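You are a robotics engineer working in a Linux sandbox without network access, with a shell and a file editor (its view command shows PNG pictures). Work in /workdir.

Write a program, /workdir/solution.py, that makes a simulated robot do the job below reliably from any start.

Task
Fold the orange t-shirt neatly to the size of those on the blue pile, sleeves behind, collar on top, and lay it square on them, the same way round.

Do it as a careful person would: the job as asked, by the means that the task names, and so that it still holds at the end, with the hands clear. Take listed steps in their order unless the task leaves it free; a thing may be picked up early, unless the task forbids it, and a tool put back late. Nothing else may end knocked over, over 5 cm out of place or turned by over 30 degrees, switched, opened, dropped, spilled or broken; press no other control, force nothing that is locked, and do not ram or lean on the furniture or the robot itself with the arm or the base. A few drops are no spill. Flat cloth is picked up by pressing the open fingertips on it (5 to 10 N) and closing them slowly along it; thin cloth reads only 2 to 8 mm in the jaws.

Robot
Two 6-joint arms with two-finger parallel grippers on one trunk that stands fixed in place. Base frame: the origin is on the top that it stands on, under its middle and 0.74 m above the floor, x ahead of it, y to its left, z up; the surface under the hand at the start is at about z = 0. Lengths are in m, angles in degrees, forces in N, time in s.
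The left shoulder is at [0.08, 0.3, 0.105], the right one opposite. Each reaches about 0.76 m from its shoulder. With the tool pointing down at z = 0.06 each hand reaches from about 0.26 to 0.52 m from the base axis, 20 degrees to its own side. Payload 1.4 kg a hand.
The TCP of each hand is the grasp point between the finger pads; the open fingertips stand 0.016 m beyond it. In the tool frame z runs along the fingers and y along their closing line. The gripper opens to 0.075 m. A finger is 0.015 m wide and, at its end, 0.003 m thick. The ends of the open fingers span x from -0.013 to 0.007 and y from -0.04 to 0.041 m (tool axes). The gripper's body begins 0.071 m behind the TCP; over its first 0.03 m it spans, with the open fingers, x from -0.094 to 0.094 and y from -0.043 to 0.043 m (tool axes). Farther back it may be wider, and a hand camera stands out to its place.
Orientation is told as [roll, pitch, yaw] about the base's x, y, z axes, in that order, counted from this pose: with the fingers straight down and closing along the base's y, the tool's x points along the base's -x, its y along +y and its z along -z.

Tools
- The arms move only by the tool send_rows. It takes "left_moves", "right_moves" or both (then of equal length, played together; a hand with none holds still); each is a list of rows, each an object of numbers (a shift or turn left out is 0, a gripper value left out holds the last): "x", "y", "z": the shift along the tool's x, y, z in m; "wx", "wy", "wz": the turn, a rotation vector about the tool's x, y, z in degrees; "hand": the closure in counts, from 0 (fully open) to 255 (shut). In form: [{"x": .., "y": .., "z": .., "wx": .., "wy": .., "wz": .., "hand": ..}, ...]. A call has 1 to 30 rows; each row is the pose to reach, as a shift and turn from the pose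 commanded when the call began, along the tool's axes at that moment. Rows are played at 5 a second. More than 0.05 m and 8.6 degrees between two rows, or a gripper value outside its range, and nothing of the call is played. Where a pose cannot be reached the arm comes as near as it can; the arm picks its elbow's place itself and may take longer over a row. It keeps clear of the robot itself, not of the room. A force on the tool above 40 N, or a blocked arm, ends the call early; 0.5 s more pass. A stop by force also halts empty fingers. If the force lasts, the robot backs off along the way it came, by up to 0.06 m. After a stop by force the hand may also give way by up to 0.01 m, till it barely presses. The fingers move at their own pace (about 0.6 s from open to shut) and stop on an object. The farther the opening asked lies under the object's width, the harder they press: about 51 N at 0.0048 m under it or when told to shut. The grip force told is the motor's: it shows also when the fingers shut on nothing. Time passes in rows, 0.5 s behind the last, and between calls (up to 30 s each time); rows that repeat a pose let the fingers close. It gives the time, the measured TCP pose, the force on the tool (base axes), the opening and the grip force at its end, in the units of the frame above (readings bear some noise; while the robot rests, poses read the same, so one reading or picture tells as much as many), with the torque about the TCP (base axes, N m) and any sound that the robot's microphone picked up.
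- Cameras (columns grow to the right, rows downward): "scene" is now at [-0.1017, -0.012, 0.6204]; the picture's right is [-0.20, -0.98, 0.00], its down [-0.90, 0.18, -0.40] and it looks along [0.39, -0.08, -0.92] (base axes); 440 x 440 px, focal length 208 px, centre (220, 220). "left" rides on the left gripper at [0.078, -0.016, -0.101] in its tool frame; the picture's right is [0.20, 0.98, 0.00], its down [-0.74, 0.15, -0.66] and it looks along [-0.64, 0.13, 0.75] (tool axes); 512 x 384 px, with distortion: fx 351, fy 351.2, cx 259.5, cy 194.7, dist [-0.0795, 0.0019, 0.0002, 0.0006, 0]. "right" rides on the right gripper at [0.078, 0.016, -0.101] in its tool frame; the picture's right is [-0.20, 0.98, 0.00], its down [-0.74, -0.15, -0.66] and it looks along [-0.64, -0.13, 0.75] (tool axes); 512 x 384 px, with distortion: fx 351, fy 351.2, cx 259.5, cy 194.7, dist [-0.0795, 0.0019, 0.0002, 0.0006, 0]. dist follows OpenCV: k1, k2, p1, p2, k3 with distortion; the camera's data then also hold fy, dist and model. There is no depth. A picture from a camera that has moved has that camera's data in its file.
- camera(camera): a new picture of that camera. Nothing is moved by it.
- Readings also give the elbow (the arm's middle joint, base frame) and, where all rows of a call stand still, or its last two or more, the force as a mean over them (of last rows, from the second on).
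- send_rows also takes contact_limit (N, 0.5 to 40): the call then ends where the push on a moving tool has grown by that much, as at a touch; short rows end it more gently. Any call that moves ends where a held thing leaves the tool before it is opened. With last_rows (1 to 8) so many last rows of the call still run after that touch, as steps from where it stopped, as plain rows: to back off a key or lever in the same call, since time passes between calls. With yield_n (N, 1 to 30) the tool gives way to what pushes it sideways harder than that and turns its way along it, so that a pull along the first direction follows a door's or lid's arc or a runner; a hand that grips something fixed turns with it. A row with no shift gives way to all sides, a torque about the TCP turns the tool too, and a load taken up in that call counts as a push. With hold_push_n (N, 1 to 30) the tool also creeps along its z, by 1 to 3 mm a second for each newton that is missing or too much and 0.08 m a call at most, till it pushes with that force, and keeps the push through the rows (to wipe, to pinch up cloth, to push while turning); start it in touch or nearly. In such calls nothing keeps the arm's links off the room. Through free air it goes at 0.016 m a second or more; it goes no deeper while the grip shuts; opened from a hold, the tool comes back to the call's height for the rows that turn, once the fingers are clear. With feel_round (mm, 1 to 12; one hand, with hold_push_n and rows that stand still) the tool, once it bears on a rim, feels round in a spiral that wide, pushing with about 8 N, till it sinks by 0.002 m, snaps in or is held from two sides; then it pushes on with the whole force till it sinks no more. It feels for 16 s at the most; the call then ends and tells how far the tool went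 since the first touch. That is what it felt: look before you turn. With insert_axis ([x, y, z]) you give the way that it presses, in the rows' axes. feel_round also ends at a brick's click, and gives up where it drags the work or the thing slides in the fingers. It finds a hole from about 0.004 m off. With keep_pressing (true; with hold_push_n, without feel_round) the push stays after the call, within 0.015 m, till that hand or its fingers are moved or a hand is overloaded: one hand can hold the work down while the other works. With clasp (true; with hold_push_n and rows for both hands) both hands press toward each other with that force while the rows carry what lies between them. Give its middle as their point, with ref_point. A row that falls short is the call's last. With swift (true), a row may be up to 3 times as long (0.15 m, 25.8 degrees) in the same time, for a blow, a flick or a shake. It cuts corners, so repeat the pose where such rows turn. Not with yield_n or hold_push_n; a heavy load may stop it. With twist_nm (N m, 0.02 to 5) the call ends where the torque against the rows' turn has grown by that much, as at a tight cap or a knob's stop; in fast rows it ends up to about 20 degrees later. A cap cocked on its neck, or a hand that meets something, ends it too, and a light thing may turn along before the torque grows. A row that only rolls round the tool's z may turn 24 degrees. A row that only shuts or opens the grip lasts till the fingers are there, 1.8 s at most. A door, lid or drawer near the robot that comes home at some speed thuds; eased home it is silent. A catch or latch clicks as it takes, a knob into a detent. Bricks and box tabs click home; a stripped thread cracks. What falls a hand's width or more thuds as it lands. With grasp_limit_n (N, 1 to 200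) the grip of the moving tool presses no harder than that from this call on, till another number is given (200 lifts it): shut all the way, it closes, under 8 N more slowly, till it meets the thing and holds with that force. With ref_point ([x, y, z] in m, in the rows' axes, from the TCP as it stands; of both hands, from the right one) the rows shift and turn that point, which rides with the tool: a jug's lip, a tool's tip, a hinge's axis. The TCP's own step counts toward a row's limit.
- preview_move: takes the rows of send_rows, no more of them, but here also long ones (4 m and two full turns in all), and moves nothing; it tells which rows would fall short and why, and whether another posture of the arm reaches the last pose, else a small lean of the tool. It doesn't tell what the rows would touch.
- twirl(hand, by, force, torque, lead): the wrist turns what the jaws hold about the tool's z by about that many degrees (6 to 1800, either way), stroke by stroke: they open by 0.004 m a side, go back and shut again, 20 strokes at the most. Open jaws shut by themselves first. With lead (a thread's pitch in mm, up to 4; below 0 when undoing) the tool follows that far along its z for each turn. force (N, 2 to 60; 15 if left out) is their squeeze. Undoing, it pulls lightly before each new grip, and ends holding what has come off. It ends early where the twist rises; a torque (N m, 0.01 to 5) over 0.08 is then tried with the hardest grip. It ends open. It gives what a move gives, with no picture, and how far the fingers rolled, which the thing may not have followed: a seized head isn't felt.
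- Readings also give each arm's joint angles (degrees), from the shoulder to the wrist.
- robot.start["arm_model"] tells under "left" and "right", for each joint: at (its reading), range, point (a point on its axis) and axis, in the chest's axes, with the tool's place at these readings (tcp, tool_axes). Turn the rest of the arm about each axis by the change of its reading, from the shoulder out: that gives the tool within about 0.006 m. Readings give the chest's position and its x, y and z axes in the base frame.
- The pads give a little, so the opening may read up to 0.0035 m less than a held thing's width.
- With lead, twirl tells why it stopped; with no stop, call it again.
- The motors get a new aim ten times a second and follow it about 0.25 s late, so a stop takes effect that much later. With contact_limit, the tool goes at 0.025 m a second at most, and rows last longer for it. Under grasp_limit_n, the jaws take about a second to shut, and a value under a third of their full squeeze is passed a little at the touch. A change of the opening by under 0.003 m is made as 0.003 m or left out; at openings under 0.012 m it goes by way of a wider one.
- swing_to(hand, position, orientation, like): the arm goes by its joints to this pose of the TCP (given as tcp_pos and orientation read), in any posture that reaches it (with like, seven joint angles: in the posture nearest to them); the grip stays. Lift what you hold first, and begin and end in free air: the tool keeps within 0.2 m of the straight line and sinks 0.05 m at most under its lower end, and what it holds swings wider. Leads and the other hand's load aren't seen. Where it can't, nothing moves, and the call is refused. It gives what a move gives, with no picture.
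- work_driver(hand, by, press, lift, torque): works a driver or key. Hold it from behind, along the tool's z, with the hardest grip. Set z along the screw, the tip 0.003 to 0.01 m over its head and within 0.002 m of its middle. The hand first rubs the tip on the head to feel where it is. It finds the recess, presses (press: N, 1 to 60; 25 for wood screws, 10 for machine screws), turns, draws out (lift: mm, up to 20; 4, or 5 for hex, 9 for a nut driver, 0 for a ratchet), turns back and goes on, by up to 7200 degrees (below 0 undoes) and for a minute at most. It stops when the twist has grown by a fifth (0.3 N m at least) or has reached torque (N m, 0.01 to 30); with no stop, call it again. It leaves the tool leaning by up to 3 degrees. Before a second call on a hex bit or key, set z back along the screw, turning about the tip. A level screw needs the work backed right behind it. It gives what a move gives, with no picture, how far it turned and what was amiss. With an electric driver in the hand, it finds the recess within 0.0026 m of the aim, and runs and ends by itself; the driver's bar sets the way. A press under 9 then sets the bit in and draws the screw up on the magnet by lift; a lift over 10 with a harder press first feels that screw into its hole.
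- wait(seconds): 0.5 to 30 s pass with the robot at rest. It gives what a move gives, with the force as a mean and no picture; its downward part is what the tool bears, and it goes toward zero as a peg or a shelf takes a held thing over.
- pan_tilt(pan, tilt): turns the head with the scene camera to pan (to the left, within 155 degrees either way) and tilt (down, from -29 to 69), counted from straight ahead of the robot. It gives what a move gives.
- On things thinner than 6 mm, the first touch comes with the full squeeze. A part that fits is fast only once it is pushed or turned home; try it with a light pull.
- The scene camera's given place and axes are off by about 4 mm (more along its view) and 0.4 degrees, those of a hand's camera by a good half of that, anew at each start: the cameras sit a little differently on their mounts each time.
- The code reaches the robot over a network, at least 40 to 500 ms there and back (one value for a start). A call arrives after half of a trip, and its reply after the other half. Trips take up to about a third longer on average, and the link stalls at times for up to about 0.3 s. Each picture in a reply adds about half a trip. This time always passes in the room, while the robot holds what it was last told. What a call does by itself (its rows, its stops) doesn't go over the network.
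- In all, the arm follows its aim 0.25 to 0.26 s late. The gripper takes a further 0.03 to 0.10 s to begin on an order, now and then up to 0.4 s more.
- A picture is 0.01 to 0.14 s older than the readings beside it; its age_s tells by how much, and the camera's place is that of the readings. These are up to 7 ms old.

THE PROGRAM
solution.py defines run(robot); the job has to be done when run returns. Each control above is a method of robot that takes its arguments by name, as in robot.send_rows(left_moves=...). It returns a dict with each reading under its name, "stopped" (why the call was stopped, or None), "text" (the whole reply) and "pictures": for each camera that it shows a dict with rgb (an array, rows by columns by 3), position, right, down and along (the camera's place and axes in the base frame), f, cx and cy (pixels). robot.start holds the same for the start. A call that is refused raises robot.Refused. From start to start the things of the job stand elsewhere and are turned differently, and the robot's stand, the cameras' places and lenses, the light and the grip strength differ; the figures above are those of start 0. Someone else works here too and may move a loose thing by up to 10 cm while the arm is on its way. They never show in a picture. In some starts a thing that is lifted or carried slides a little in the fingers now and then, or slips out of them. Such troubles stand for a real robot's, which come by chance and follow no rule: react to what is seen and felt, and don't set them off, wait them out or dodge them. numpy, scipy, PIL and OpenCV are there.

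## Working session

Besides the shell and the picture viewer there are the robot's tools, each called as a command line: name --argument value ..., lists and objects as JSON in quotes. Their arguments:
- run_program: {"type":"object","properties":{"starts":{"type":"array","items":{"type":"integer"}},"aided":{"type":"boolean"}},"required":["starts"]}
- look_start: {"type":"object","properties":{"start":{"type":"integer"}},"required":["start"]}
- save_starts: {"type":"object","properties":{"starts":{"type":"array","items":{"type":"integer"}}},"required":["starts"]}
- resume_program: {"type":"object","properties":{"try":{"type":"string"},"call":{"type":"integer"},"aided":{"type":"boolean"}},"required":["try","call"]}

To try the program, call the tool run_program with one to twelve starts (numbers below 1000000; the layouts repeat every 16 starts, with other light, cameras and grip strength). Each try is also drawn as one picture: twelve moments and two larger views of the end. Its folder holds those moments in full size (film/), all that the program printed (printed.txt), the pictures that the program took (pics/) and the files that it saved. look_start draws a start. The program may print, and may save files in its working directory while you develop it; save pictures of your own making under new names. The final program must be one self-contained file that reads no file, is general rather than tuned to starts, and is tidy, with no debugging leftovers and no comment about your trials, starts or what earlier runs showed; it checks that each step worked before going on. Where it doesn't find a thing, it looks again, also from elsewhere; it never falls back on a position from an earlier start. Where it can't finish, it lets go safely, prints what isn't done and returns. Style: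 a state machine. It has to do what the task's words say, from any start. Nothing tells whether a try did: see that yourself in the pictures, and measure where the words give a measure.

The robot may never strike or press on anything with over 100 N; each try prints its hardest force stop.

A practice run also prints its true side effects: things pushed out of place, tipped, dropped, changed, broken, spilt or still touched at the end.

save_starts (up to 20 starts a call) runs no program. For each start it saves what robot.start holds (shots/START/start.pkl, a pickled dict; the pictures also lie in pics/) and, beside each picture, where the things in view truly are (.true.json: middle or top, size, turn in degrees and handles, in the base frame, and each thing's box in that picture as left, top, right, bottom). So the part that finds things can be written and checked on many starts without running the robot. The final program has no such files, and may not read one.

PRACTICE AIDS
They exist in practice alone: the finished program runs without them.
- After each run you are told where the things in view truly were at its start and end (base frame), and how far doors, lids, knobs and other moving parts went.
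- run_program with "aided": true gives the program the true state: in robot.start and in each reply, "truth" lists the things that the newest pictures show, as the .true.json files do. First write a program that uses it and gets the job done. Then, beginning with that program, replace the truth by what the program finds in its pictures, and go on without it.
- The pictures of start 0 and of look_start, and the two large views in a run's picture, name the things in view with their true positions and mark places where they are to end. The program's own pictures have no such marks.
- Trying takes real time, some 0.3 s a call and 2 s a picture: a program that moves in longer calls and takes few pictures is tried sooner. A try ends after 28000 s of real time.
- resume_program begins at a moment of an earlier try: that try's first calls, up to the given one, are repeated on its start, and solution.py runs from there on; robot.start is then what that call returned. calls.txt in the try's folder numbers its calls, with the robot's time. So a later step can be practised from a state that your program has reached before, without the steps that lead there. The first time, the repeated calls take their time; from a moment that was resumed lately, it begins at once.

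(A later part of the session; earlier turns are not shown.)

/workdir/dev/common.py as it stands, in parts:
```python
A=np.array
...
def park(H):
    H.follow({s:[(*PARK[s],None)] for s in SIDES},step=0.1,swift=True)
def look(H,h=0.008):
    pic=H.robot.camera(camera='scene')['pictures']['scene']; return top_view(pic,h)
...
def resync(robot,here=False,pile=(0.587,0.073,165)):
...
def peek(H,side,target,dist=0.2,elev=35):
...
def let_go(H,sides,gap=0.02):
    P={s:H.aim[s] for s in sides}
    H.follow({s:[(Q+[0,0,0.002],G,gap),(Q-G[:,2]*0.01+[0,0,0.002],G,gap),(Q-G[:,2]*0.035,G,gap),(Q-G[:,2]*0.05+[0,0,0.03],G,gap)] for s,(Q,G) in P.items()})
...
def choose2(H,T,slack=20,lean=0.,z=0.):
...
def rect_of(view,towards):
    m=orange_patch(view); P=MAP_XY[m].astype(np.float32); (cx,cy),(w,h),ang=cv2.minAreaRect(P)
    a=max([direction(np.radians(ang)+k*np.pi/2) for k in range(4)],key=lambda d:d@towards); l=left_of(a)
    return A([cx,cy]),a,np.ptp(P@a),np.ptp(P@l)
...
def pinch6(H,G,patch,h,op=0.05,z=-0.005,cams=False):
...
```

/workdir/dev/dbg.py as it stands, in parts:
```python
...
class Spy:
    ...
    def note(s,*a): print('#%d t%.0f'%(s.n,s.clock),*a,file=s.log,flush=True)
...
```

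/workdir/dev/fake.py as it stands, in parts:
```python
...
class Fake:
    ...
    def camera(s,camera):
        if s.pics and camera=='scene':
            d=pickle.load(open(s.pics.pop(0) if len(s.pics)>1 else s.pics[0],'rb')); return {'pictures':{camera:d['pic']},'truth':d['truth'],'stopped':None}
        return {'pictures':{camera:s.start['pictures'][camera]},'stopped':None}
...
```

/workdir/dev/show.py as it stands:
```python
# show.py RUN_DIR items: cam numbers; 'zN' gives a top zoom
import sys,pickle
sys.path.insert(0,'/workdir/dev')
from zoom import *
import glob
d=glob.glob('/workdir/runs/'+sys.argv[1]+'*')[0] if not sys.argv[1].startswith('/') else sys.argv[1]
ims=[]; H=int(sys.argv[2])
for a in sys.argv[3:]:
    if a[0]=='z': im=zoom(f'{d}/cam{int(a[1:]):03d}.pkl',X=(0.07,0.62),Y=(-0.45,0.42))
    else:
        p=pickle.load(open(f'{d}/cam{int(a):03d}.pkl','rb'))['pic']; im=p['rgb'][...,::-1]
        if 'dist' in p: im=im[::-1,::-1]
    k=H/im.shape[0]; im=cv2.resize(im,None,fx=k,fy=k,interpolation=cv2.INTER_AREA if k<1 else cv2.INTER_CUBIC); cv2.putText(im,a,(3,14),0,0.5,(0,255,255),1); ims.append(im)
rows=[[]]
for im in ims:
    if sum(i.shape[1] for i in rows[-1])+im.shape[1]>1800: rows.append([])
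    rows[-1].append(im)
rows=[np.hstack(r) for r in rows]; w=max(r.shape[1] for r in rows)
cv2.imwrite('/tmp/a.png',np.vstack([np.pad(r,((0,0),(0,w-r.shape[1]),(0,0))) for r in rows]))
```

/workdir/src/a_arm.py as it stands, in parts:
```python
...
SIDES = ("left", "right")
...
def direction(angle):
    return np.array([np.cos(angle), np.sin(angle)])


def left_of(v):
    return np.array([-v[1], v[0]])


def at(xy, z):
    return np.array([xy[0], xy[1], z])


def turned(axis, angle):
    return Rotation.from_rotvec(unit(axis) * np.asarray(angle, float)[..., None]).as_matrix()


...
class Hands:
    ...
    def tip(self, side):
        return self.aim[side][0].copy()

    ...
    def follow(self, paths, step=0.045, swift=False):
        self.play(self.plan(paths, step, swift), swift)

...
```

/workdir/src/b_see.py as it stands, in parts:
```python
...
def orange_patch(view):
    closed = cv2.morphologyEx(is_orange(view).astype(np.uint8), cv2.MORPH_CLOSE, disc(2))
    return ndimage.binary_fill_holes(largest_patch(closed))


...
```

```bash
cd /workdir; cat src/b_see.py; cat dev/common.py; cat dev/exp20.py; cat dev/exp19.py; cat dev/dbg.py; cat dev/mk.sh dev/last.sh
```

```text
# ---------------------------------------------------------------- seeing

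CELL = 0.002                                # the top view's grid
MAP_X, MAP_Y = 0.8, 0.6                     # its far and left borders
MAP_SHAPE = (420, 600)
FINGER_HULL = np.array([[x, y, z] for z, xs, ys in ((0.0, (-0.004, 0.004), (-0.001, 0.004)),
                                                    (-0.075, (-0.02, 0.02), (-0.001, 0.026)))
                        for x in xs for y in ys])


def to_cell(xy):
    """Column and row of the top view."""
    xy = np.asarray(xy, float)
    return np.stack([MAP_Y - xy[..., 1], MAP_X - xy[..., 0]], -1) / CELL


def from_cell(cell):
    cell = np.asarray(cell, float)
    return np.stack([MAP_X - cell[..., 1] * CELL, MAP_Y - cell[..., 0] * CELL], -1)


MAP_XY = from_cell(np.stack(np.meshgrid(np.arange(MAP_SHAPE[1]), np.arange(MAP_SHAPE[0])), -1))


def project(picture, points):
    ray = points - picture["position"]
    depth = np.maximum(ray @ picture["along"], 1e-3)
    x, y = ray @ picture["right"] / depth, ray @ picture["down"] / depth
    if "dist" in picture:
        r2 = np.minimum(x * x + y * y, 2.0)
        bulge = 1 + picture["dist"][0] * r2 + picture["dist"][1] * r2 * r2
        x, y = x * bulge, y * bulge
    return np.stack([picture["cx"] + picture["f"] * x, picture["cy"] + picture.get("fy", picture["f"]) * y], -1)


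def top_view(picture, height):
    """The picture as a map of the level plane at that height."""
    pixels = project(picture, np.dstack([MAP_XY, np.full(MAP_SHAPE, height)])) - 0.5
    return cv2.remap(np.ascontiguousarray(picture["rgb"]), pixels.astype(np.float32), None, cv2.INTER_CUBIC)


def disc(radius):
    return cv2.getStructuringElement(cv2.MORPH_ELLIPSE, (2 * radius + 1, 2 * radius + 1))


def largest_patch(mask):
    count, labels, stats, _ = cv2.connectedComponentsWithStats(mask.astype(np.uint8))
    if count < 2:
        return np.zeros(mask.shape, bool)
    return labels == 1 + stats[1:, cv2.CC_STAT_AREA].argmax()


def is_orange(view):
    r, g, b = np.moveaxis(view.astype(np.float32), -1, 0)
    return (r - b > 0.42 * r) & (r - g > 0.27 * r) & (r > 35)


def is_blue(view):
    r, g, b = np.moveaxis(view.astype(np.float32), -1, 0)
    return (b - r > 0.4 * b) & (b > 50)


def orange_patch(view):
    closed = cv2.morphologyEx(is_orange(view).astype(np.uint8), cv2.MORPH_CLOSE, disc(2))
    return ndimage.binary_fill_holes(largest_patch(closed))


def blue_patch(view):
    opened = cv2.morphologyEx(is_blue(view).astype(np.uint8), cv2.MORPH_OPEN, disc(2))
    return ndimage.binary_fill_holes(largest_patch(opened))


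def finger_pixels(picture, tip, frame, opening):
    """Where the hand's own fingers cover its picture."""
    covered = np.zeros(picture["rgb"].shape[:2], np.uint8)
    for sign in (-1, 1):
        corners = FINGER_HULL * [1, sign, 1] + [0, sign * opening / 2, 0]
        outline = cv2.convexHull(project(picture, tip + corners @ frame.T).astype(np.int32))
        cv2.fillConvexPoly(covered, outline, 1)
    return cv2.dilate(covered, disc(5)) > 0


def seen_shift(picture, hidden, coloured, patch, height, spot):
    """How far from its place in the patch a hand's camera sees the outline round this spot."""
    signs = np.where(coloured(picture["rgb"]), 1.0, -1.0) * ~hidden
    seen = top_view({**picture, "rgb": signs.astype(np.float32)}, height)
    seen *= np.exp(-((MAP_XY - spot) ** 2).sum(-1) / (2 * 0.04 ** 2))
    search, reach = 16, 45
    centre = tuple(np.round(to_cell(spot)).astype(float))
    window = cv2.getRectSubPix(seen, (2 * reach + 1,) * 2, centre)
    outline = cv2.getRectSubPix(np.where(patch, 1, -1).astype(np.float32), (2 * (reach + search) + 1,) * 2, centre)
    cells = np.stack(np.meshgrid(*[np.arange(-search, search + 1)] * 2), -1)
    score = cv2.matchTemplate(outline, window, cv2.TM_CCORR) - 0.35 * (cells ** 2).sum(-1)
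    return CELL * cells.reshape(-1, 2)[score.argmax()][::-1]


def far_edge(view):
    """How far ahead the table ends."""
    bright = view.max(-1)[:, np.abs(MAP_XY[0, :, 1]) < 0.2].astype(np.float32)
    profile = np.percentile(bright, 70, axis=1)
    x = MAP_XY[:, 0, 0]
    dark = (profile < 0.55 * np.median(profile[(x > 0.15) & (x < 0.45)])) & (x > 0.4)
    return min(0.7, x[dark].min()) if dark.any() else 0.7


def sample(grid, xy):
    cell = np.round(to_cell(xy)).astype(int)
    return grid[cell[..., 1].clip(0, MAP_SHAPE[0] - 1), cell[..., 0].clip(0, MAP_SHAPE[1] - 1)]


def signed_distance(mask):
    """Distance to the mask's border in m, positive inside."""
    inside = cv2.distanceTransform(mask.astype(np.uint8), cv2.DIST_L2, 5)
    outside = cv2.distanceTransform((~mask).astype(np.uint8), cv2.DIST_L2, 5)
    return (inside - outside + np.where(mask, -0.5, 0.5)) * CELL
A=np.array
PARK={s:(at([0.30,ARM_BASE[s][1]*1.1],0.22),tool_frame(0.,np.radians(25))) for s in SIDES}
def park(H):
    H.follow({s:[(*PARK[s],None)] for s in SIDES},step=0.1,swift=True)
def look(H,h=0.008):
    pic=H.robot.camera(camera='scene')['pictures']['scene']; return top_view(pic,h)
def descr(F): return 'yaw%.0f tilt%.0f lean%.0f'%(np.degrees(heading(F[:2,1])-np.pi/2),np.degrees(np.arcsin(-F[2,0])),np.degrees(np.arcsin(F[2,1])))
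def resync(robot,here=False,pile=(0.587,0.073,165)):
    robot=Spy(robot)
    robot.start=robot.wait(seconds=0.5)
    T=Table(); T.pile=Oblong(pile[:2],direction(np.radians(pile[2]+90)),0.229,0.189)
    H=Hands(robot,T)
    for s in SIDES:
        if here: H.swing(s,*H.measured(s)); H.opening[s]=0. if robot.start[s+'_grip_force']>3 else H.width(s)
        else: H.swing(s,*PARK[s])
    return robot,H
def peek(H,side,target,dist=0.2,elev=35):
    "move that hand so that its camera looks at the target, take a picture"
    cam=A([0.078,0.016*(1 if side=='right' else -1),-0.101]); along=A([-0.64,0.13*(-1 if side=='right' else 1),0.75])
    az=heading(target[:2]-ARM_BASE[side]); best=None
    for yaw in az+np.radians([0,-15,15,-30,30,-45,45]):
        F=tool_frame(yaw,np.radians(50-elev)); al=F@along
        tip=target-al*dist-F@cam+F[:,2]*0.016
        tip=tip+[0,0,max(0,0.08-tip[2])]
        if H.table.usable(side,tip,F): break
    H.follow({side:[(tip,F,0.075)]},step=0.08,swift=True)
    H.robot.camera(camera=side)
def let_go(H,sides,gap=0.02):
    P={s:H.aim[s] for s in sides}
    H.follow({s:[(Q+[0,0,0.002],G,gap),(Q-G[:,2]*0.01+[0,0,0.002],G,gap),(Q-G[:,2]*0.035,G,gap),(Q-G[:,2]*0.05+[0,0,0.03],G,gap)] for s,(Q,G) in P.items()})
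def rail(H,Y,frames,pts,**k):
    "both hands along the same x,z track; pts: (x,z,pitch)"
    H.follow({s:[(A([x,Y[s],z])+frames[s][1],turned([0,-1,0],np.radians(p))@frames[s][0],None) for x,z,p in pts] for s in SIDES},**k)
def grasp_options(H,side,xy,close,slack=20,lean=0.,z=0.0):
    "close: unit vector (inward for an edge); lean>0 puts the outer finger lower"
    dev,flip,tilt=(g.ravel() for g in np.meshgrid(np.radians(np.arange(-slack,slack+1,10)),(-1,1),np.radians(np.arange(-40,51,5)),indexing='ij'))
    F=turned(-at(left_of(close),0),lean)@tool_frame(heading(close)+dev+flip*np.pi/2,tilt)
    ok=H.table.usable(side,at(xy,z),F)&H.table.usable(side,at(xy,z+0.04),F)
    j=solve_arm(side,at(xy,z),F)[0]
    cost=2*tilt**2+np.abs(tilt)*0.3+np.abs(dev)+0.03*j[:,5]**4
    return F[ok],cost[ok]
def choose2(H,T,slack=20,lean=0.,z=0.):
    "T: side->(xy,close); a hand not in T stays"
    O={s:grasp_options(H,s,*T[s],slack,lean,z) if s in T else (H.aim[s][1][None],np.zeros(1)) for s in SIDES}
    if not len(O['left'][1])*len(O['right'][1]): raise Trouble('no grasp')
    B={s:arm_balls(s,np.tile(at(T[s][0],z+0.02) if s in T else H.tip(s),(len(O[s][0]),1)),O[s][0]) for s in SIDES}
    room=room_between(B['left'][:,None],B['right'][None])
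    c=O['left'][1][:,None]+O['right'][1]+60*np.maximum(0,0.035-room); i,j=np.unravel_index(c.argmin(),c.shape)
    R={'left':O['left'][0][i],'right':O['right'][0][j]}; H.robot.note('choose',{s:descr(R[s]) for s in T},'room %.3f'%room[i,j])
    return {s:R[s] for s in T}
def pinch4(H,G,op=0.04,z=-0.008,cams=False):
    "G: side->(held point, inward dir or None, frame); with inward the inner finger stays where it lands"
    def P(s,o): p,n,F=G[s]; return p if n is None else p-n*o/2
    def Z(s,o): return abs(G[s][2][2,1])*o/2
    H.follow({s:[(at(P(s,op),z+0.08),G[s][2],op)] for s in G},step=0.1,swift=True)
    H.follow({s:[(at(P(s,op),zz+Z(s,op)),G[s][2],None) for zz in (z+0.04,z+0.012,z,z)] for s in G})
    H.robot.note('touch',{s:(H.measured(s)[0].round(4).tolist(),H.reading[s+'_ft_force'][2]) for s in G})
    if cams:
        for s in G: H.robot.camera(camera=s)
    os_=[o for o in np.arange(op-0.009,0.004,-0.009)]+[0.]
    H.follow({s:[(at(P(s,o),z+Z(s,o)+0.002*(1-o/op)),None,o) for o in os_]+[(at(P(s,0.),z+dz),None,0.) for dz in (0.0035,0.005,0.01,0.02)] for s in G})
    if cams:
        for s in G: H.robot.camera(camera=s)
    H.robot.note('held',{s:H.width(s) for s in G})
def rot2(a): return A([[np.cos(a),-np.sin(a)],[np.sin(a),np.cos(a)]])
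def slide_plan(H,C,centre,goal,turn,n=7):
    "C: side->contact; returns side->(tips,frames)"
    ts=np.linspace(0,1,n); O={}
    for s,c in C.items():
        tips=A([at(centre+(goal-centre)*t+rot2(turn*t)@(c-centre),0.) for t in ts])
        yaw,t0,t1=(g.ravel() for g in np.meshgrid(np.radians(np.arange(-180,180,15)),np.radians(np.arange(-30,41,10)),np.radians(np.arange(-30,41,10)),indexing='ij'))
        F=tool_frame((yaw[:,None]+turn*ts).ravel(),(t0[:,None]+(t1-t0)[:,None]*ts).ravel()).reshape(-1,n,3,3)
        T=np.broadcast_to(tips,F.shape[:2]+(3,))
        ok=H.table.usable(s,T,F).all(1)&H.table.usable(s,T[:,[0,-1]]+[0,0,0.07],F[:,[0,-1]]).all(1)
        cost=np.abs(t0)+np.abs(t1); i=np.flatnonzero(ok); i=i[cost[i].argsort()[:60]]
        if not len(i): raise Trouble('no slide '+s)
        O[s]=(T[i],F[i],cost[i])
    if len(C)==1: s=list(C)[0]; return {s:(O[s][0][0],O[s][1][0])}
    room=room_between(arm_balls('left',*O['left'][:2])[:,None],arm_balls('right',*O['right'][:2])[None]).min(-1)
    c=O['left'][2][:,None]+O['right'][2]+60*np.maximum(0,0.035-room); i,j=np.unravel_index(c.argmin(),c.shape)
    H.robot.note('slide room',room[i,j],[descr(f) for f in O['left'][1][i][[0,-1]]],[descr(f) for f in O['right'][1][j][[0,-1]]])
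    return {'left':(O['left'][0][i],O['left'][1][i]),'right':(O['right'][0][j],O['right'][1][j])}
def slide(H,C,centre,goal,turn,z=-0.002,op=0.075):
    P=slide_plan(H,C,centre,goal,turn)
    H.follow({s:[(T[0]+[0,0,0.07],F[0],op)] for s,(T,F) in P.items()},step=0.1,swift=True)
    H.follow({s:[(T[0]+[0,0,zz],F[0],op) for zz in (0.025,z,z)] for s,(T,F) in P.items()})
    H.robot.note('press',{s:(H.measured(s)[0].round(4).tolist(),H.reading[s+'_ft_force'][2]) for s in P})
    H.follow({s:[(t+[0,0,z],f,op) for t,f in zip(T[1:],F[1:])]+[(T[-1]+[0,0,zz],F[-1],op) for zz in (z,0.02,0.07)] for s,(T,F) in P.items()},step=0.03)
def rect_of(view,towards):
    m=orange_patch(view); P=MAP_XY[m].astype(np.float32); (cx,cy),(w,h),ang=cv2.minAreaRect(P)
    a=max([direction(np.radians(ang)+k*np.pi/2) for k in range(4)],key=lambda d:d@towards); l=left_of(a)
    return A([cx,cy]),a,np.ptp(P@a),np.ptp(P@l)
def pinch5(H,G,op=0.05,z=-0.005,cams=False):
    "G: side->(inner finger xy, inward dir, frame); the inner finger stays where it lands"
    def P(s,o,zz): p,n,F=G[s]; y=F[:,1]*np.sign(F[:2,1]@n); return at(p,zz)-y*o/2
    H.follow({s:[(P(s,op,z+0.09),G[s][2],op)] for s in G},step=0.1,swift=True)
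    H.follow({s:[(P(s,op,zz),G[s][2],None) for zz in (z+0.05,z+0.022,z+0.01,z,z)] for s in G})
    H.robot.note('touch',{s:(H.measured(s)[0].round(4).tolist(),H.reading[s+'_ft_force'][2]) for s in G})
    if cams:
        for s in G: H.robot.camera(camera=s)
    os_=[o for o in np.arange(op-0.009,0.004,-0.009)]+[0.]
    H.follow({s:[(P(s,o,z),None,o) for o in os_]+[(P(s,0.,z+dz),None,0.) for dz in (0.0015,0.003,0.01,0.025)] for s in G})
    if cams:
        for s in G: H.robot.camera(camera=s)
    H.robot.note('held',{s:H.width(s) for s in G})
def hand_shift(H,s,col,patch,h,spot):
    pic=H.robot.camera(camera=s)['pictures'][s]
    return seen_shift(pic,finger_pixels(pic,*H.measured(s),H.width(s)),col,patch,h,spot)
def pinch6(H,G,patch,h,op=0.05,z=-0.005,cams=False):
    "G: side->(inner finger xy, inward dir, frame); returns corrected spots"
    G=dict(G)
    def P(s,o,zz): p,n,F=G[s]; y=F[:,1]*np.sign(F[:2,1]@n); return at(p,zz)-y*o/2
    H.follow({s:[(P(s,op,0.09),G[s][2],op)] for s in G},step=0.1,swift=True)
    H.follow({s:[(P(s,op,2*h+0.022),G[s][2],op)] for s in G})
    for s in G:
        d=hand_shift(H,s,is_orange,patch,h,G[s][0]); lag=(H.tip(s)-H.measured(s)[0])
        H.robot.note('shift',s,d,'lag',lag.round(4)); G[s]=(G[s][0]+d+0.5*lag[:2],*G[s][1:])
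    H.follow({s:[(P(s,op,zz),G[s][2],None) for zz in (2*h+0.02,z+0.019,z+0.009,z,z)] for s in G})
    H.robot.note('touch',{s:((H.measured(s)[0]-H.tip(s)).round(4).tolist(),H.reading[s+'_ft_force'][2]) for s in G})
    if cams:
        for s in G: H.robot.note('shift2',s,hand_shift(H,s,is_orange,patch,h,G[s][0]))
    os_=[o for o in np.arange(op-0.009,0.004,-0.009)]+[0.]
    H.follow({s:[(P(s,o,z),None,o) for o in os_]+[(P(s,0.,z+dz),None,0.) for dz in (0.0015,0.003,0.01,0.025)] for s in G})
    if cams:
        for s in G: H.robot.camera(camera=s)
    H.robot.note('held',{s:H.width(s) for s in G})
    return {s:G[s][0] for s in G}
def run(robot):
    robot,H=resync(robot)
    try:
        c=A([0.415,-0.135])
        slide(H,{'right':c},c,A([0.30,-0.01]),np.radians(10),z=0.002)
        park(H); v=look(H,0.01)
        c,a,L,W=rect_of(v,A([1,0.])) if 'fk' not in os.getcwd() else (A([0.31,0.]),direction(0),0.22,0.195)
        robot.note(c,np.degrees(heading(a)),L,W)
        l=left_of(a); sg={'left':1,'right':-1}; off=W/2-0.022
        held={s:c+a*(L/2-0.022-0.05)+l*sg[s]*off for s in SIDES}
        F=choose2(H,{s:(held[s]+a*0.03,-a) for s in SIDES},slack=10,lean=np.radians(7))
        real=pinch6(H,{s:(held[s],-a,F[s]) for s in SIDES},orange_patch(v),0.01,op=0.07,z=-0.003,cams=True)
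        T=A([0.41,0.]); e=A([-1.,0]); D=0.19
        def go(pts): H.follow({s:[(at(T+e*q+A([0,1.])*sg[s]*(off+0.005)+real[s]-held[s],z-0.042),F[s],None) for q,z in pts] for s in SIDES},step=0.03)
        H.follow({s:[(at(real[s]-a*0.02,0.1),None,None),(at(real[s]-a*0.04,D+0.04),None,None)] for s in SIDES},step=0.03)
        go([(-0.02,D+0.08),(-0.02,D+0.08)]); robot.camera(camera="scene"); robot.camera(camera='left')
        go([(0.0,D+0.055),(0.05,D+0.03),(0.5*D+0.03,0.5*D+0.07),(D-0.01,0.085),(D,0.06)])
        for s in SIDES: robot.camera(camera=s)
        H.follow({s:[(H.tip(s)+at(e*q,z),None,0.012) for q,z in ((0,0),(0,0),(0.015,0.004),(0.03,0.015),(0.04,0.05))] for s in SIDES})
        park(H); look(H); peek(H,'right',A([0.3,0.0,0.02]),dist=0.3,elev=40)
    except Exception as e:
        robot.note('EXC',traceback.format_exc()); print('EXC',e)
def run(robot):
    robot,H=resync(robot)
    try:
        v=look(H,0.006)
        c,a,L,W=rect_of(v,A([1,0.])) if 'fk' not in os.getcwd() else (A([0.367,-0.128]),direction(-0.2),0.422,0.19)
        robot.note(c,np.degrees(heading(a)),L,W)
        l=left_of(a); sg={'left':1,'right':-1}
        held={s:c-a*(L/2-0.026)+l*sg[s]*(W/2-0.02) for s in SIDES}
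        F=choose2(H,{s:(held[s]-a*0.02,a) for s in SIDES},slack=20,lean=np.radians(5))
        real=pinch6(H,{s:(held[s],a,F[s]) for s in SIDES},orange_patch(v),0.004,op=0.045,z=-0.005,cams=True)
        def go(pts,**k): H.follow({s:[(at(held[s]+(real[s]-held[s])*(1-max(0,d)/0.4)+a*d+l*sg[s]*0.003,z),None,None) for d,z in pts] for s in SIDES},**k)
        go([(0.0,0.06),(0.0,0.16),(0.03,0.17)],step=0.035)
        robot.camera(camera='scene')
        neck=A(robot.tee()['neck'])[:2] if 'fk' not in os.getcwd() else c+a*0.14
        d=(neck-held['left'])@a+0.012-0.035-0.012; robot.note('d',d)
        go([(d-0.14,0.16),(d-0.04,0.08),(d,0.03)],step=0.035)
        for s in SIDES: robot.camera(camera=s)
        let_go(H,SIDES,0.025)
        park(H); look(H); peek(H,'right',A([0.4,-0.13,0.02]),dist=0.3,elev=40)
    except Exception as e:
        robot.note('EXC',traceback.format_exc()); print('EXC',e)
import os,time,pickle,warnings,traceback,json
warnings.simplefilter('ignore')
START=int(''.join(ch for ch in os.getcwd().split('start')[-1].split('_')[0] if ch.isdigit()) or 0) if 'start' in os.getcwd() else -1
class Spy:
    def __init__(s,r): s.r=r; s.start=r.start; s.n=0; s.log=open('log.txt','w'); s.truth=r.start.get('truth'); s.t0=time.time(); s.clock=0
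    def note(s,*a): print('#%d t%.0f'%(s.n,s.clock),*a,file=s.log,flush=True)
    def __getattr__(s,name):
        def f(**k):
            s.n+=1
            try: r=getattr(s.r,name)(**k)
            except Exception as e:
                print(s.n,name,'REFUSED',e,file=s.log,flush=True); raise
            s.clock=r.get('clock',s.clock)
            if r.get('truth') is not None: s.truth=r['truth']
            msg=''
            if 'left_tcp_pos' in r:
                for h in ('left','right'):
                    if h+'_moves' in k or k.get('hand')==h: msg+=' %s %s F%s w%.4f g%.0f'%(h[0].upper(),r[h+'_tcp_pos'],r[h+'_ft_force'],r[h+'_gripper_width'],r[h+'_grip_force'])
                if name=='send_rows': msg+=' n=%d'%len(k.get('left_moves') or k.get('right_moves'))
            if r.get('stopped'): msg+=' STOP '+str(r['stopped'])
            if name=='send_rows':
                extra=[l for l in r['text'].split('\n') if not l.startswith(('left_','right_','chest','clock','head pan','left joints allow','right joints allow'))]
                if extra: msg+=' | '+' | '.join(extra)
            if name=='camera':
                pickle.dump({'pic':r['pictures'][k['camera']],'truth':r.get('truth')},open('cam%03d.pkl'%s.n,'wb'))
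                msg+=' '+k['camera']
                for t in r.get('truth') or []:
                    if 'orange' in t['name']: msg+=' oc %s neck %s open %s top %s'%(t.get('own_corners'),t.get('neck'),t.get('lies_open'),t.get('top_z'))
            print('  %d %s t%.1f w%.0f%s'%(s.n,name,s.clock,time.time()-s.t0,msg),file=s.log,flush=True)
            return r
        return f
    def tee(s):
        t=[x for x in s.truth or [] if 'orange' in x['name']]
        return t[0] if t else None
def save_top(spy,view,tag,pts=(),lines=(),truth=True):
    im=np.ascontiguousarray(view[...,::-1]).copy()
    t=spy.tee() if truth else None
    if t and 'own_corners' in t:
        for p,c,l in zip(t['own_corners']+[t['neck']],[(0,255,0)]*2+[(255,255,0)]*2+[(255,0,255)],'01234'):
            cv2.circle(im,tuple(int(v) for v in to_cell(np.array(p[:2]))),3,c,-1)
    for p in pts: cv2.drawMarker(im,tuple(int(v) for v in to_cell(np.array(p[:2]))),(0,0,255),cv2.MARKER_CROSS,9,1)
    for l in lines: cv2.polylines(im,[to_cell(np.array(l)[:,:2]).round().astype(np.int32)],False,(255,255,255),1)
    cv2.imwrite('t%03d_%s.jpg'%(spy.n,tag),im[50:410,50:550],[cv2.IMWRITE_JPEG_QUALITY,92])
#!/bin/bash
cd /workdir; cat src/*.py dev/dbg.py "$@" > solution.py; python3 -c "import ast;ast.parse(open('solution.py').read())"; date
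#!/bin/bash
# last.sh height items... : log digest and pictures of the newest run ('all' = every picture)
cd /workdir; d=$(ls -d runs/* | tail -1); echo $d $(tail -n 1 $d/calls.txt | cut -c1-30)
grep -E "^#|STOP|REFUSED|\| [a-z]|Trouble" $d/log.txt | sed 's/F\[[^]]*\]//g' | cut -c1-260
grep -E "g[1-9]" $d/log.txt | sed -E 's/^ *([0-9]+) .* t[0-9.]+ w[0-9]+/\1/; s/F?\[[^]]*\]//g; s/ +/ /g' | tr '\n' ';' | cut -c1-700; echo
h=$1; shift; f=$(ls $d/cam*.pkl | sed 's/.*cam0*\([0-9]*\).pkl/\1/'); items=""
for n in $f; do if grep -q "^  $((n-1)) send_rows.*L \[0.29.*R \[0.29" $d/log.txt; then items="$items z$n"; else items="$items $n"; fi; done
rm -f /tmp/a.png; python3 dev/show.py $(pwd)/$d $h ${@:-$items}
```

```bash
cd /workdir; tail -n 12 runs/053_start11/calls.txt | cut -c1-200; tail -n 12 runs/053_start11/log.txt | cut -c1-220
cat > dev/exp21.py <<'E'
def run(robot):
    robot,H=resync(robot,here=True)
    try:
        e=A([-1.,0])
        H.follow({s:[(H.tip(s)+at(e*q,z),None,o) for q,z,o in ((0,0,0.),(0,0,0.035),(0,0,0.035),(0.012,0.004,0.035),(0.025,0.015,0.035),(0.035,0.05,0.035),(0.035,0.08,0.035))] for s in SIDES})
        robot.camera(camera='scene')
        park(H); look(H); peek(H,'right',A([0.3,0.0,0.02]),dist=0.3,elev=40)
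    except Exception as e:
        robot.note('EXC',traceback.format_exc()); print('EXC',e)
E
dev/mk.sh dev/common.py dev/exp21.py
```

```text
169 223.3 s send_rows
170 224.9 s send_rows
171 225.0 s camera
172 225.1 s camera
173 228.6 s send_rows
174 228.7 s camera
175 228.8 s camera
176 230.6 s send_rows
177 232.0 s send_rows
178 232.1 s camera
179 233.5 s send_rows
180 233.6 s camera
  19 send_rows t223.3 w66 L [0.3204, 0.0653, 0.2419] F[0.4, 1.0, -2.4] w0.0078 g10 R [0.3267, -0.0962, 0.2408] F[5.2, 1.2, 3.3] w0.0029 g55 n=8
  20 send_rows t224.9 w74 L [0.4233, 0.0933, 0.2404] F[0.8, -0.8, -0.2] w0.0078 g9 R [0.4209, -0.0782, 0.241] F[-1.6, 1.6, 0.9] w0.0027 g55 n=5
  21 camera t224.9 w75 scene oc [[0.385, 0.119, 0.048], [0.406, 0.052, 0.257], [0.428, -0.058, 0.173], [0.412, 0.037, 0.171]] neck [0.435, 0.013, 0.237] open 0.13 top 0.267
  22 camera t224.9 w76 left oc [[0.382, 0.119, 0.048], [0.406, 0.052, 0.257], [0.428, -0.058, 0.173], [0.412, 0.037, 0.171]] neck [0.435, 0.013, 0.237] open 0.13 top 0.267
  23 send_rows t228.6 w92 L [0.221, 0.0877, 0.0352] F[5.1, -3.2, 2.8] w0.0080 g10 R [0.2246, -0.074, 0.0366] F[3.7, -0.2, 3.5] w0.0027 g55 n=14
  24 camera t228.6 w93 left oc [[0.309, 0.136, 0.002], [0.213, 0.046, 0.053], [0.255, -0.061, 0.007], [0.248, 0.026, 0.02]] neck [0.227, 0.01, 0.036] open 0.2 top 0.057
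  25 camera t228.6 w94 right oc [[0.309, 0.136, 0.002], [0.213, 0.046, 0.053], [0.255, -0.061, 0.007], [0.248, 0.026, 0.02]] neck [0.227, 0.01, 0.036] open 0.2 top 0.057
  26 send_rows t230.6 w102 L [0.1824, 0.0896, 0.0809] F[0.1, 1.1, -3.5] w0.0120 g1 R [0.1808, -0.076, 0.08] F[2.0, -0.9, -3.9] w0.0118 g0 n=5
  27 send_rows t232.0 w110 L [0.2918, 0.3274, 0.23] F[-3.5, -2.6, -6.4] w0.0120 g0 R [0.2925, -0.3289, 0.2358] F[-4.5, 1.8, -6.2] w0.0118 g0 n=4
  28 camera t232.0 w111 scene oc [[0.179, 0.35, 0.002], [0.294, 0.339, 0.072], [0.343, 0.307, 0.041], [0.288, 0.316, 0.04]] neck [0.345, 0.397, 0.051] open 0.22 top 0.098
  29 send_rows t233.5 w120 R [0.193, -0.0884, 0.1223] F[-2.6, -5.1, -3.7] w0.0745 g0 n=4
  30 camera t233.5 w121 right oc [[0.051, 0.457, -0.728], [0.171, 0.433, -0.739], [0.41, 0.445, -0.724], [0.329, 0.593, -0.739]] neck [0.444, 0.4, -0.738] open 0.55 top -0.707
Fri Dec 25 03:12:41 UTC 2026
```

resume_program --try "053_start11" --call 175 --aided true

```text
start 11: the program ran to its end; ended at 237 s after 9 calls; force stops 0; side effects: none; picture: runs/054_start11/film.png
truly, at the start (base frame, m): orange t-shirt middle [0.16, 0.06, 0.028], its own corners (two of the hem, then the upper outer ends) [[0.184, 0.121, 0.002], [0.094, 0.101, 0.002], [0.064, 0.074, 0.001], [0.246, 0.096, 0.001]], the middle of its top edge [0.13, -0.037, 0.002], 21% lying open; folded blue t-shirt middle [0.587, 0.073, 0.031], turned 165.0 degrees; folded blue t-shirt middle [0.587, 0.064, 0.01], turned 162.0 degrees
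truly, at the end (base frame, m): orange t-shirt middle [0.279, 0.017, 0.019], its own corners (two of the hem, then the upper outer ends) [[0.309, 0.135, 0.002], [0.17, 0.04, 0.004], [0.262, -0.064, 0.011], [0.252, 0.022, 0.025]], the middle of its top edge [0.196, 0.013, 0.014], 24% lying open; folded blue t-shirt middle [0.583, 0.076, 0.031], turned 163.0 degrees; folded blue t-shirt middle [0.585, 0.066, 0.01], turned 160.0 degrees
```

```bash
cd /workdir; dev/last.sh 0.01
```

```text
runs/054_start11 184 236.8 s camera
2 L w0.0080 g10;3 R w0.0027 g55;
Traceback (most recent call last):
  File "/workdir/dev/show.py", line 7, in <module>
    ims=[]; H=int(sys.argv[2])
              ~~~^^^^^^^^^^^^^
ValueError: invalid literal for int() with base 10: '0.01'
```

View /tmp/a.png

```text
The path /tmp/a.png does not exist. Please provide a valid path.
```

```bash
cd /workdir; cat dev/show.py; dev/last.sh 450
```

```text
# show.py RUN_DIR items: cam numbers; 'zN' gives a top zoom
import sys,pickle
sys.path.insert(0,'/workdir/dev')
from zoom import *
import glob
d=glob.glob('/workdir/runs/'+sys.argv[1]+'*')[0] if not sys.argv[1].startswith('/') else sys.argv[1]
ims=[]; H=int(sys.argv[2])
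for a in sys.argv[3:]:
    if a[0]=='z': im=zoom(f'{d}/cam{int(a[1:]):03d}.pkl',X=(0.07,0.62),Y=(-0.45,0.42))
    else:
        p=pickle.load(open(f'{d}/cam{int(a):03d}.pkl','rb'))['pic']; im=p['rgb'][...,::-1]
        if 'dist' in p: im=im[::-1,::-1]
    k=H/im.shape[0]; im=cv2.resize(im,None,fx=k,fy=k,interpolation=cv2.INTER_AREA if k<1 else cv2.INTER_CUBIC); cv2.putText(im,a,(3,14),0,0.5,(0,255,255),1); ims.append(im)
rows=[[]]
for im in ims:
    if sum(i.shape[1] for i in rows[-1])+im.shape[1]>1800: rows.append([])
    rows[-1].append(im)
rows=[np.hstack(r) for r in rows]; w=max(r.shape[1] for r in rows)
cv2.imwrite('/tmp/a.png',np.vstack([np.pad(r,((0,0),(0,w-r.shape[1]),(0,0))) for r in rows]))
runs/054_start11 184 236.8 s camera
2 L w0.0080 g10;3 R w0.0027 g55;
```

View /tmp/a.png

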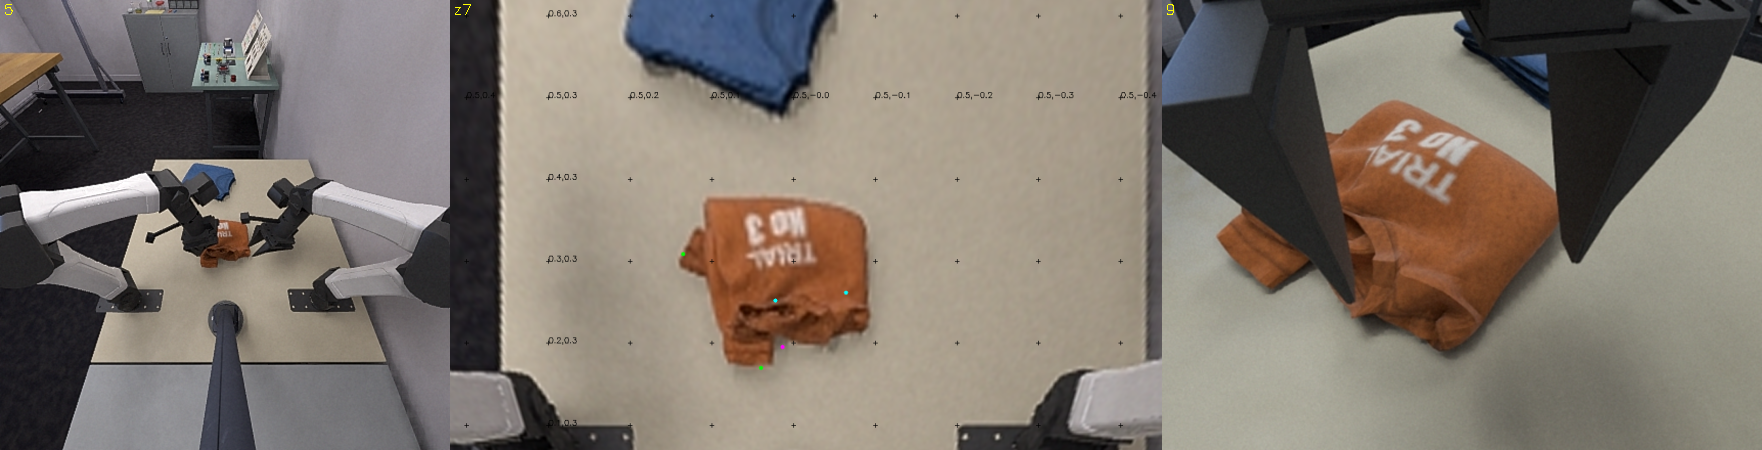

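```bash
cd /workdir; cat dev/exp10.py; for i in 15 16 17; do echo "--- $i"; cat dev/exp$i.py | cut -c1-200; done; grep -n camera runs/047_start11/log.txt | cut -c1-250; grep -n camera runs/038_start11/log.txt | cut -c1-250
```

```text
def run(robot):
    robot,H=resync(robot)
    try:
        slide(H,{'left':A([0.42,-0.135]),'right':A([0.22,-0.11])},A([0.32,-0.124]),A([0.262,-0.11]),np.radians(6))
        park(H); v=look(H)
        c,a,L,W=rect_of(v,A([1,0.])) if 'fk' not in os.getcwd() else (A([0.3,-0.1]),direction(0.1),0.425,0.19)
        l=left_of(a); robot.note(c,a,L,W)
        top=c+a*L/2; sg={'left':1,'right':-1}
        P={s:top-a*0.062+l*sg[s]*0.07 for s in SIDES}
        F=choose2(H,{s:(P[s]+a*0.012,-a) for s in SIDES},slack=20,lean=np.radians(5))
        pinch4(H,{s:(P[s],-a,F[s]) for s in SIDES},op=0.05,cams=False)
        def go(pts,**k): H.follow({s:[(at(P[s]+a*d+l*sg[s]*0.003,z),turned(-at(l,0),np.radians(p))@F[s],None) for d,z,p in pts] for s in SIDES},**k)
        go([(0.01,0.06,0),(0.04,0.16,0),(0.0,0.17,0)],step=0.035)
        robot.camera(camera='scene')
        hem=A(robot.tee()['own_corners'])[:2,:2].mean(0) if 'fk' not in os.getcwd() else c-a*0.12
        d=(hem-P['left'])@a-0.005; robot.note('d',d)
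        go([(d+0.14,0.16,0),(d+0.04,0.07,0),(d,0.025,0)],step=0.035)
        robot.camera(camera='left');robot.camera(camera='right')
        let_go(H,SIDES,0.025)
        park(H); look(H); peek(H,'left',A([0.28,-0.12,0.02]),dist=0.3,elev=35)
    except Exception as e:
        robot.note('EXC',traceback.format_exc()); print('EXC',e)
--- 15
EDGE=(0,1)
def run(robot):
    robot,H=resync(robot)
    try:
        pile=H.table.pile; v=look(H,0.015)
        c,a,L,W=rect_of(v,pile.axis) if 'fk' not in os.getcwd() else (A([0.32,-0.13]),direction(4.4),0.21,0.195)
        robot.note(c,np.degrees(heading(a)),L,W)
        P=Oblong(c,a,L,W); d=a*EDGE[0]+left_of(a)*EDGE[1]; e=pile.axis*EDGE[0]+left_of(pile.axis)*EDGE[1]
        depth,span=(L,W) if EDGE[0] else (W,L); pd=pile.length if EDGE[0] else pile.width
        sg={'left':np.sign(left_of(d)[1]),'right':-np.sign(left_of(d)[1])}
        off={'left':span/2-0.025,'right':span/2-0.045}
        held={s:c+d*(depth/2-0.04)+left_of(d)*sg[s]*off[s] for s in SIDES}
        F=choose2(H,{s:(held[s]+d*0.02,-d) for s in SIDES},slack=20,lean=np.radians(10))
        pinch5(H,{s:(held[s],-d,F[s]) for s in SIDES},op=0.055,z=-0.004,cams=True)
        T=pile.centre-e*pd/2; D=pd-0.025; R=turned([0,0,1],heading(e)-heading(d))
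        def go(pts): H.follow({s:[(at(T+e*q+left_of(e)*sg[s]*(off[s]+0.004),z),R@F[s],None) for q,z in pts] for s in SIDES},step=0.03)
        H.follow({s:[(at(held[s]+d*0.01,0.12),None,None),(at(held[s]+d*0.02,D+0.03),None,None)] for s in SIDES},step=0.03)
        robot.camera(camera="scene")
        go([(-0.01,D+0.04),(0.045,D+0.045)])
        robot.camera(camera="scene")
        go([(0.5*D+0.03,0.5*D+0.075),(D-0.01,0.09),(D,0.06)])
        robot.camera(camera='left');robot.camera(camera='right')
        let_go(H,SIDES,0.025)
        park(H); look(H); peek(H,'right',A([0.58,0.07,0.05]),dist=0.33,elev=40); park(H); peek(H,'left',A([0.58,0.07,0.05]),dist=0.33,elev=50)
    except Exception as e:
        robot.note('EXC',traceback.format_exc()); print('EXC',e)
--- 16
LEAN=55
def run(robot):
    robot,H=resync(robot)
    try:
        v=look(H,0.012)
        c,a,L,W=rect_of(v,A([-1,0.])) if 'fk' not in os.getcwd() else (A([0.32,0.]),direction(3.14),0.21,0.195)
        robot.note(c,np.degrees(heading(a)),L,W)
        out={'left':-left_of(a),'right':left_of(a)}; lam=np.radians(LEAN); op=0.05
        F={s:turned(at(left_of(out[s]),0),lam)@tool_frame(heading(-a),0.) for s in SIDES}
        def P(s,inside,z,o):
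            y=F[s][:,1]*np.sign(F[s][2,1]); return at(c+a*(L/2-0.05)+out[s]*(W/2-inside),z)+y*o/2
        H.follow({s:[(P(s,-0.02,0.07,op),F[s],op)] for s in SIDES},step=0.1,swift=True)
        H.follow({s:[(P(s,-0.02,z,op),F[s],op) for z in (0.025,0.012,0.005,0.,-0.004,-0.004)] for s in SIDES})
        robot.note('touch',{s:((H.measured(s)[0]-H.tip(s)).round(4).tolist(),H.reading[s+'_ft_force'][2]) for s in SIDES})
        for s in SIDES: robot.camera(camera=s)
        H.follow({s:[(P(s,i,-0.004,op),F[s],op) for i in (0.04,0.04)] for s in SIDES},step=0.015)
        for s in SIDES: robot.camera(camera=s)
        H.follow({s:[(P(s,0.04,-0.004,o),F[s],o) for o in (0.04,0.03,0.02,0.01,0.)]+[(P(s,i,z,0),F[s],0.) for i,z in ((0.04,0.),(0.038,0.004),(0.03,0.012),(0.02,0.03))] for s in SIDES})
        for s in SIDES: robot.camera(camera=s)
        H.follow({s:[(P(s,0.02,0.12,0),F[s],0.)] for s in SIDES},step=0.03)
        for s in SIDES: robot.camera(camera=s)
    except Exception as e:
        robot.note('EXC',traceback.format_exc()); print('EXC',e)
--- 17
def run(robot):
    robot,H=resync(robot)
    try:
        v=look(H,0.015)
        c,a,L,W=rect_of(v,A([-1,0.])) if 'fk' not in os.getcwd() else (A([0.32,0.]),direction(3.14),0.21,0.195)
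        robot.note(c,np.degrees(heading(a)),L,W)
        d=-a; sg={'left':1,'right':-1}; off=W/2-0.03
        held={s:c+d*(L/2-0.04)+left_of(d)*sg[s]*off for s in SIDES}
        inw={s:-rot2(np.radians(15)*sg[s])@d for s in SIDES}
        F=choose2(H,{s:(held[s]-inw[s]*0.025,inw[s]) for s in SIDES},slack=10,lean=np.radians(8))
        pinch5(H,{s:(held[s],inw[s],F[s]) for s in SIDES},op=0.055,z=-0.004,cams=True)
        T=A([0.2,0.]); e=A([1.,0]); D=0.195
        def go(pts): H.follow({s:[(at(T+e*q+left_of(e)*sg[s]*(off+0.006),z-0.042),F[s],None) for q,z in pts] for s in SIDES},step=0.03)
        H.follow({s:[(at(held[s],0.1),None,None),(at(held[s]-d*0.02,D+0.05),None,None)] for s in SIDES},step=0.03)
        robot.camera(camera="scene")
        go([(-0.02,D+0.085),(-0.02,D+0.085)]); robot.camera(camera="scene"); robot.camera(camera='left')
        go([(0.0,D+0.06),(0.05,D+0.035),(0.5*D+0.03,0.5*D+0.07),(D-0.01,0.085),(D,0.06)])
        let_go(H,SIDES,0.025)
        park(H); look(H); peek(H,'right',A([0.3,0.0,0.02]),dist=0.3,elev=40)
    except Exception as e:
        robot.note('EXC',traceback.format_exc()); print('EXC',e)
9:  8 camera t209.7 w20 scene oc [[0.222, -0.054, 0.011], [0.234, 0.038, 0.006], [0.311, -0.072, 0.014], [0.28, -0.025, 0.004]] neck [0.217, -0.018, 0.008] open 0.27 top 0.037
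10:  8 camera t181.4 w16 scene oc [[0.054, -0.147, 0.011], [0.071, -0.051, 0.007], [0.378, -0.198, 0.005], [0.373, -0.1, 0.022]] neck [0.466, -0.135, 0.004] open 0.52 top 0.035
19:  13 camera t190.8 w45 scene oc [[0.139, -0.146, 0.011], [0.159, -0.05, 0.007], [0.403, -0.191, 0.102], [0.388, -0.114, 0.098]] neck [0.432, -0.129, 0.179] open 0.38 top 0.186
22:  15 camera t194.4 w59 left oc [[0.116, -0.134, 0.012], [0.145, -0.045, 0.007], [0.198, -0.167, 0.013], [0.178, -0.115, 0.004]] neck [0.155, -0.105, 0.039] open 0.26 top 0.05
23:  16 camera t194.4 w60 right oc [[0.116, -0.134, 0.012], [0.145, -0.045, 0.007], [0.198, -0.167, 0.013], [0.178, -0.115, 0.004]] neck [0.155, -0.105, 0.039] open 0.26 top 0.05
26:  19 camera t197.8 w68 scene oc [[0.116, -0.134, 0.011], [0.145, -0.045, 0.006], [0.2, -0.167, 0.014], [0.178, -0.115, 0.005]] neck [0.118, -0.098, 0.009] open 0.27 top 0.04
28:  21 camera t199.5 w70 left oc [[0.116, -0.134, 0.011], [0.145, -0.045, 0.006], [0.2, -0.167, 0.014], [0.178, -0.115, 0.005]] neck [0.118, -0.098, 0.009] open 0.27 top 0.04
```

```bash
cd /workdir; cat > dev/exp22.py <<'E'
def run(robot):
    robot,H=resync(robot)
    try:
        v=look(H,0.006)
        c,a,L,W=rect_of(v,A([1,0.])) if 'fk' not in os.getcwd() else (A([0.26,-0.11]),direction(-0.1),0.425,0.19)
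        l=left_of(a); robot.note(c,a,L,W)
        top=c+a*L/2; sg={'left':1,'right':-1}
        P={s:top-a*0.06+l*sg[s]*0.07 for s in SIDES}
        F=choose2(H,{s:(P[s]+a*0.012,-a) for s in SIDES},slack=20,lean=np.radians(5))
        real=pinch6(H,{s:(P[s],-a,F[s]) for s in SIDES},orange_patch(v),0.005,op=0.05,z=-0.005)
        H.follow({s:[(at(real[s]+a*d,z),None,None) for d,z in ((0,0.06),(-0.03,0.17),(-0.1,0.3))] for s in SIDES},step=0.035)
        def go(pts,**k): H.follow({s:[(A([x,-0.06+sg[s]*0.074,z]),turned([0,-1,0],np.radians(p))@F[s],None) for x,z,p in pts] for s in SIDES},**k)
        go([(0.3,0.43,30),(0.27,0.43,30),(0.27,0.43,30)],step=0.035)
        robot.camera(camera='scene');robot.camera(camera='left')
        go([(0.28,0.395,30),(0.31,0.37,30),(0.38,0.29,20),(0.48,0.2,20)],step=0.035)
        robot.camera(camera='scene')
        go([(0.42,0.17,10),(0.32,0.08,0),(0.28,0.025,0)],step=0.035)
        let_go(H,SIDES,0.025)
        park(H); look(H); peek(H,'left',A([0.38,-0.06,0.02]),dist=0.3,elev=35)
    except Exception as e:
        robot.note('EXC',traceback.format_exc()); print('EXC',e)
E
dev/mk.sh dev/common.py dev/exp22.py; python3 dev/fake.py 11; grep -E "^#|Trouble|Error" /tmp/fk_start11/log.txt | cut -c1-200
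```

```text
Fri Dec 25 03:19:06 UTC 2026
11 clock 23
#4 t0 [ 0.26 -0.11] [ 0.99500417 -0.09983342] 0.425 0.19
#4 t0 choose {'left': 'yaw-86 tilt24 lean-5', 'right': 'yaw-96 tilt-25 lean-5'} room 0.035
#7 t3 shift left [0. 0.] lag [0. 0. 0.]
#8 t3 shift right [0. 0.] lag [ 0.  0. -0.]
#9 t5 touch {'left': ([-0.0, -0.0, -0.0], -0.3), 'right': ([-0.0, -0.0, 0.0], -0.7)}
#10 t8 held {'left': 0.003, 'right': 0.003}
```

resume_program --try "038_start11" --call 126 --aided true

```text
start 11: the program ran to its end; ended at 209 s after 22 calls; force stops 0; side effects: none; picture: runs/055_start11/film.png
truly, at the start (base frame, m): orange t-shirt middle [0.16, 0.06, 0.028], its own corners (two of the hem, then the upper outer ends) [[0.184, 0.121, 0.002], [0.094, 0.101, 0.002], [0.064, 0.074, 0.001], [0.246, 0.096, 0.001]], the middle of its top edge [0.13, -0.037, 0.002], 21% lying open; folded blue t-shirt middle [0.587, 0.073, 0.031], turned 165.0 degrees; folded blue t-shirt middle [0.587, 0.064, 0.01], turned 162.0 degrees
truly, at the end (base frame, m): orange t-shirt middle [0.345, -0.054, 0.014], its own corners (two of the hem, then the upper outer ends) [[0.252, -0.121, 0.002], [0.262, 0.055, 0.002], [0.368, -0.086, 0.028], [0.323, -0.084, 0.021]], the middle of its top edge [0.242, -0.07, 0.005], 32% lying open; folded blue t-shirt middle [0.587, 0.073, 0.031], turned 165.0 degrees; folded blue t-shirt middle [0.587, 0.064, 0.01], turned 162.0 degrees
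```

```bash
cd /workdir; dev/last.sh 420
```

```text
runs/055_start11 148 208.6 s camera
#4 t184 [ 0.27447808 -0.11514981] [ 0.99490318 -0.10083485] 0.422027171424395 0.19254066209487775
#4 t184 choose {'left': 'yaw-76 tilt23 lean-5', 'right': 'yaw-96 tilt-25 lean-5'} room 0.035
#7 t187 shift left [-0.002 -0.002] lag [ 0.0011 -0.     -0.0002]
#8 t187 shift right [-0.008 -0.002] lag [ 0.0008  0.0006 -0.0016]
#9 t190 touch {'left': ([-0.0001, -0.0004, 0.0167], 7.7), 'right': ([0.0007, 0.0014, 0.0129], 4.7)}
#10 t193 held {'left': 0.0019, 'right': 0.004}
10 L w0.0019 g55 R w0.0040 g55 n=11;11 L w0.0019 g56 R w0.0040 g55 n=11;12 L w0.0019 g55 R w0.0038 g55 n=7;15 L w0.0019 g55 R w0.0038 g54 n=12;17 L w0.0019 g55 R w0.0038 g56 n=9;
```

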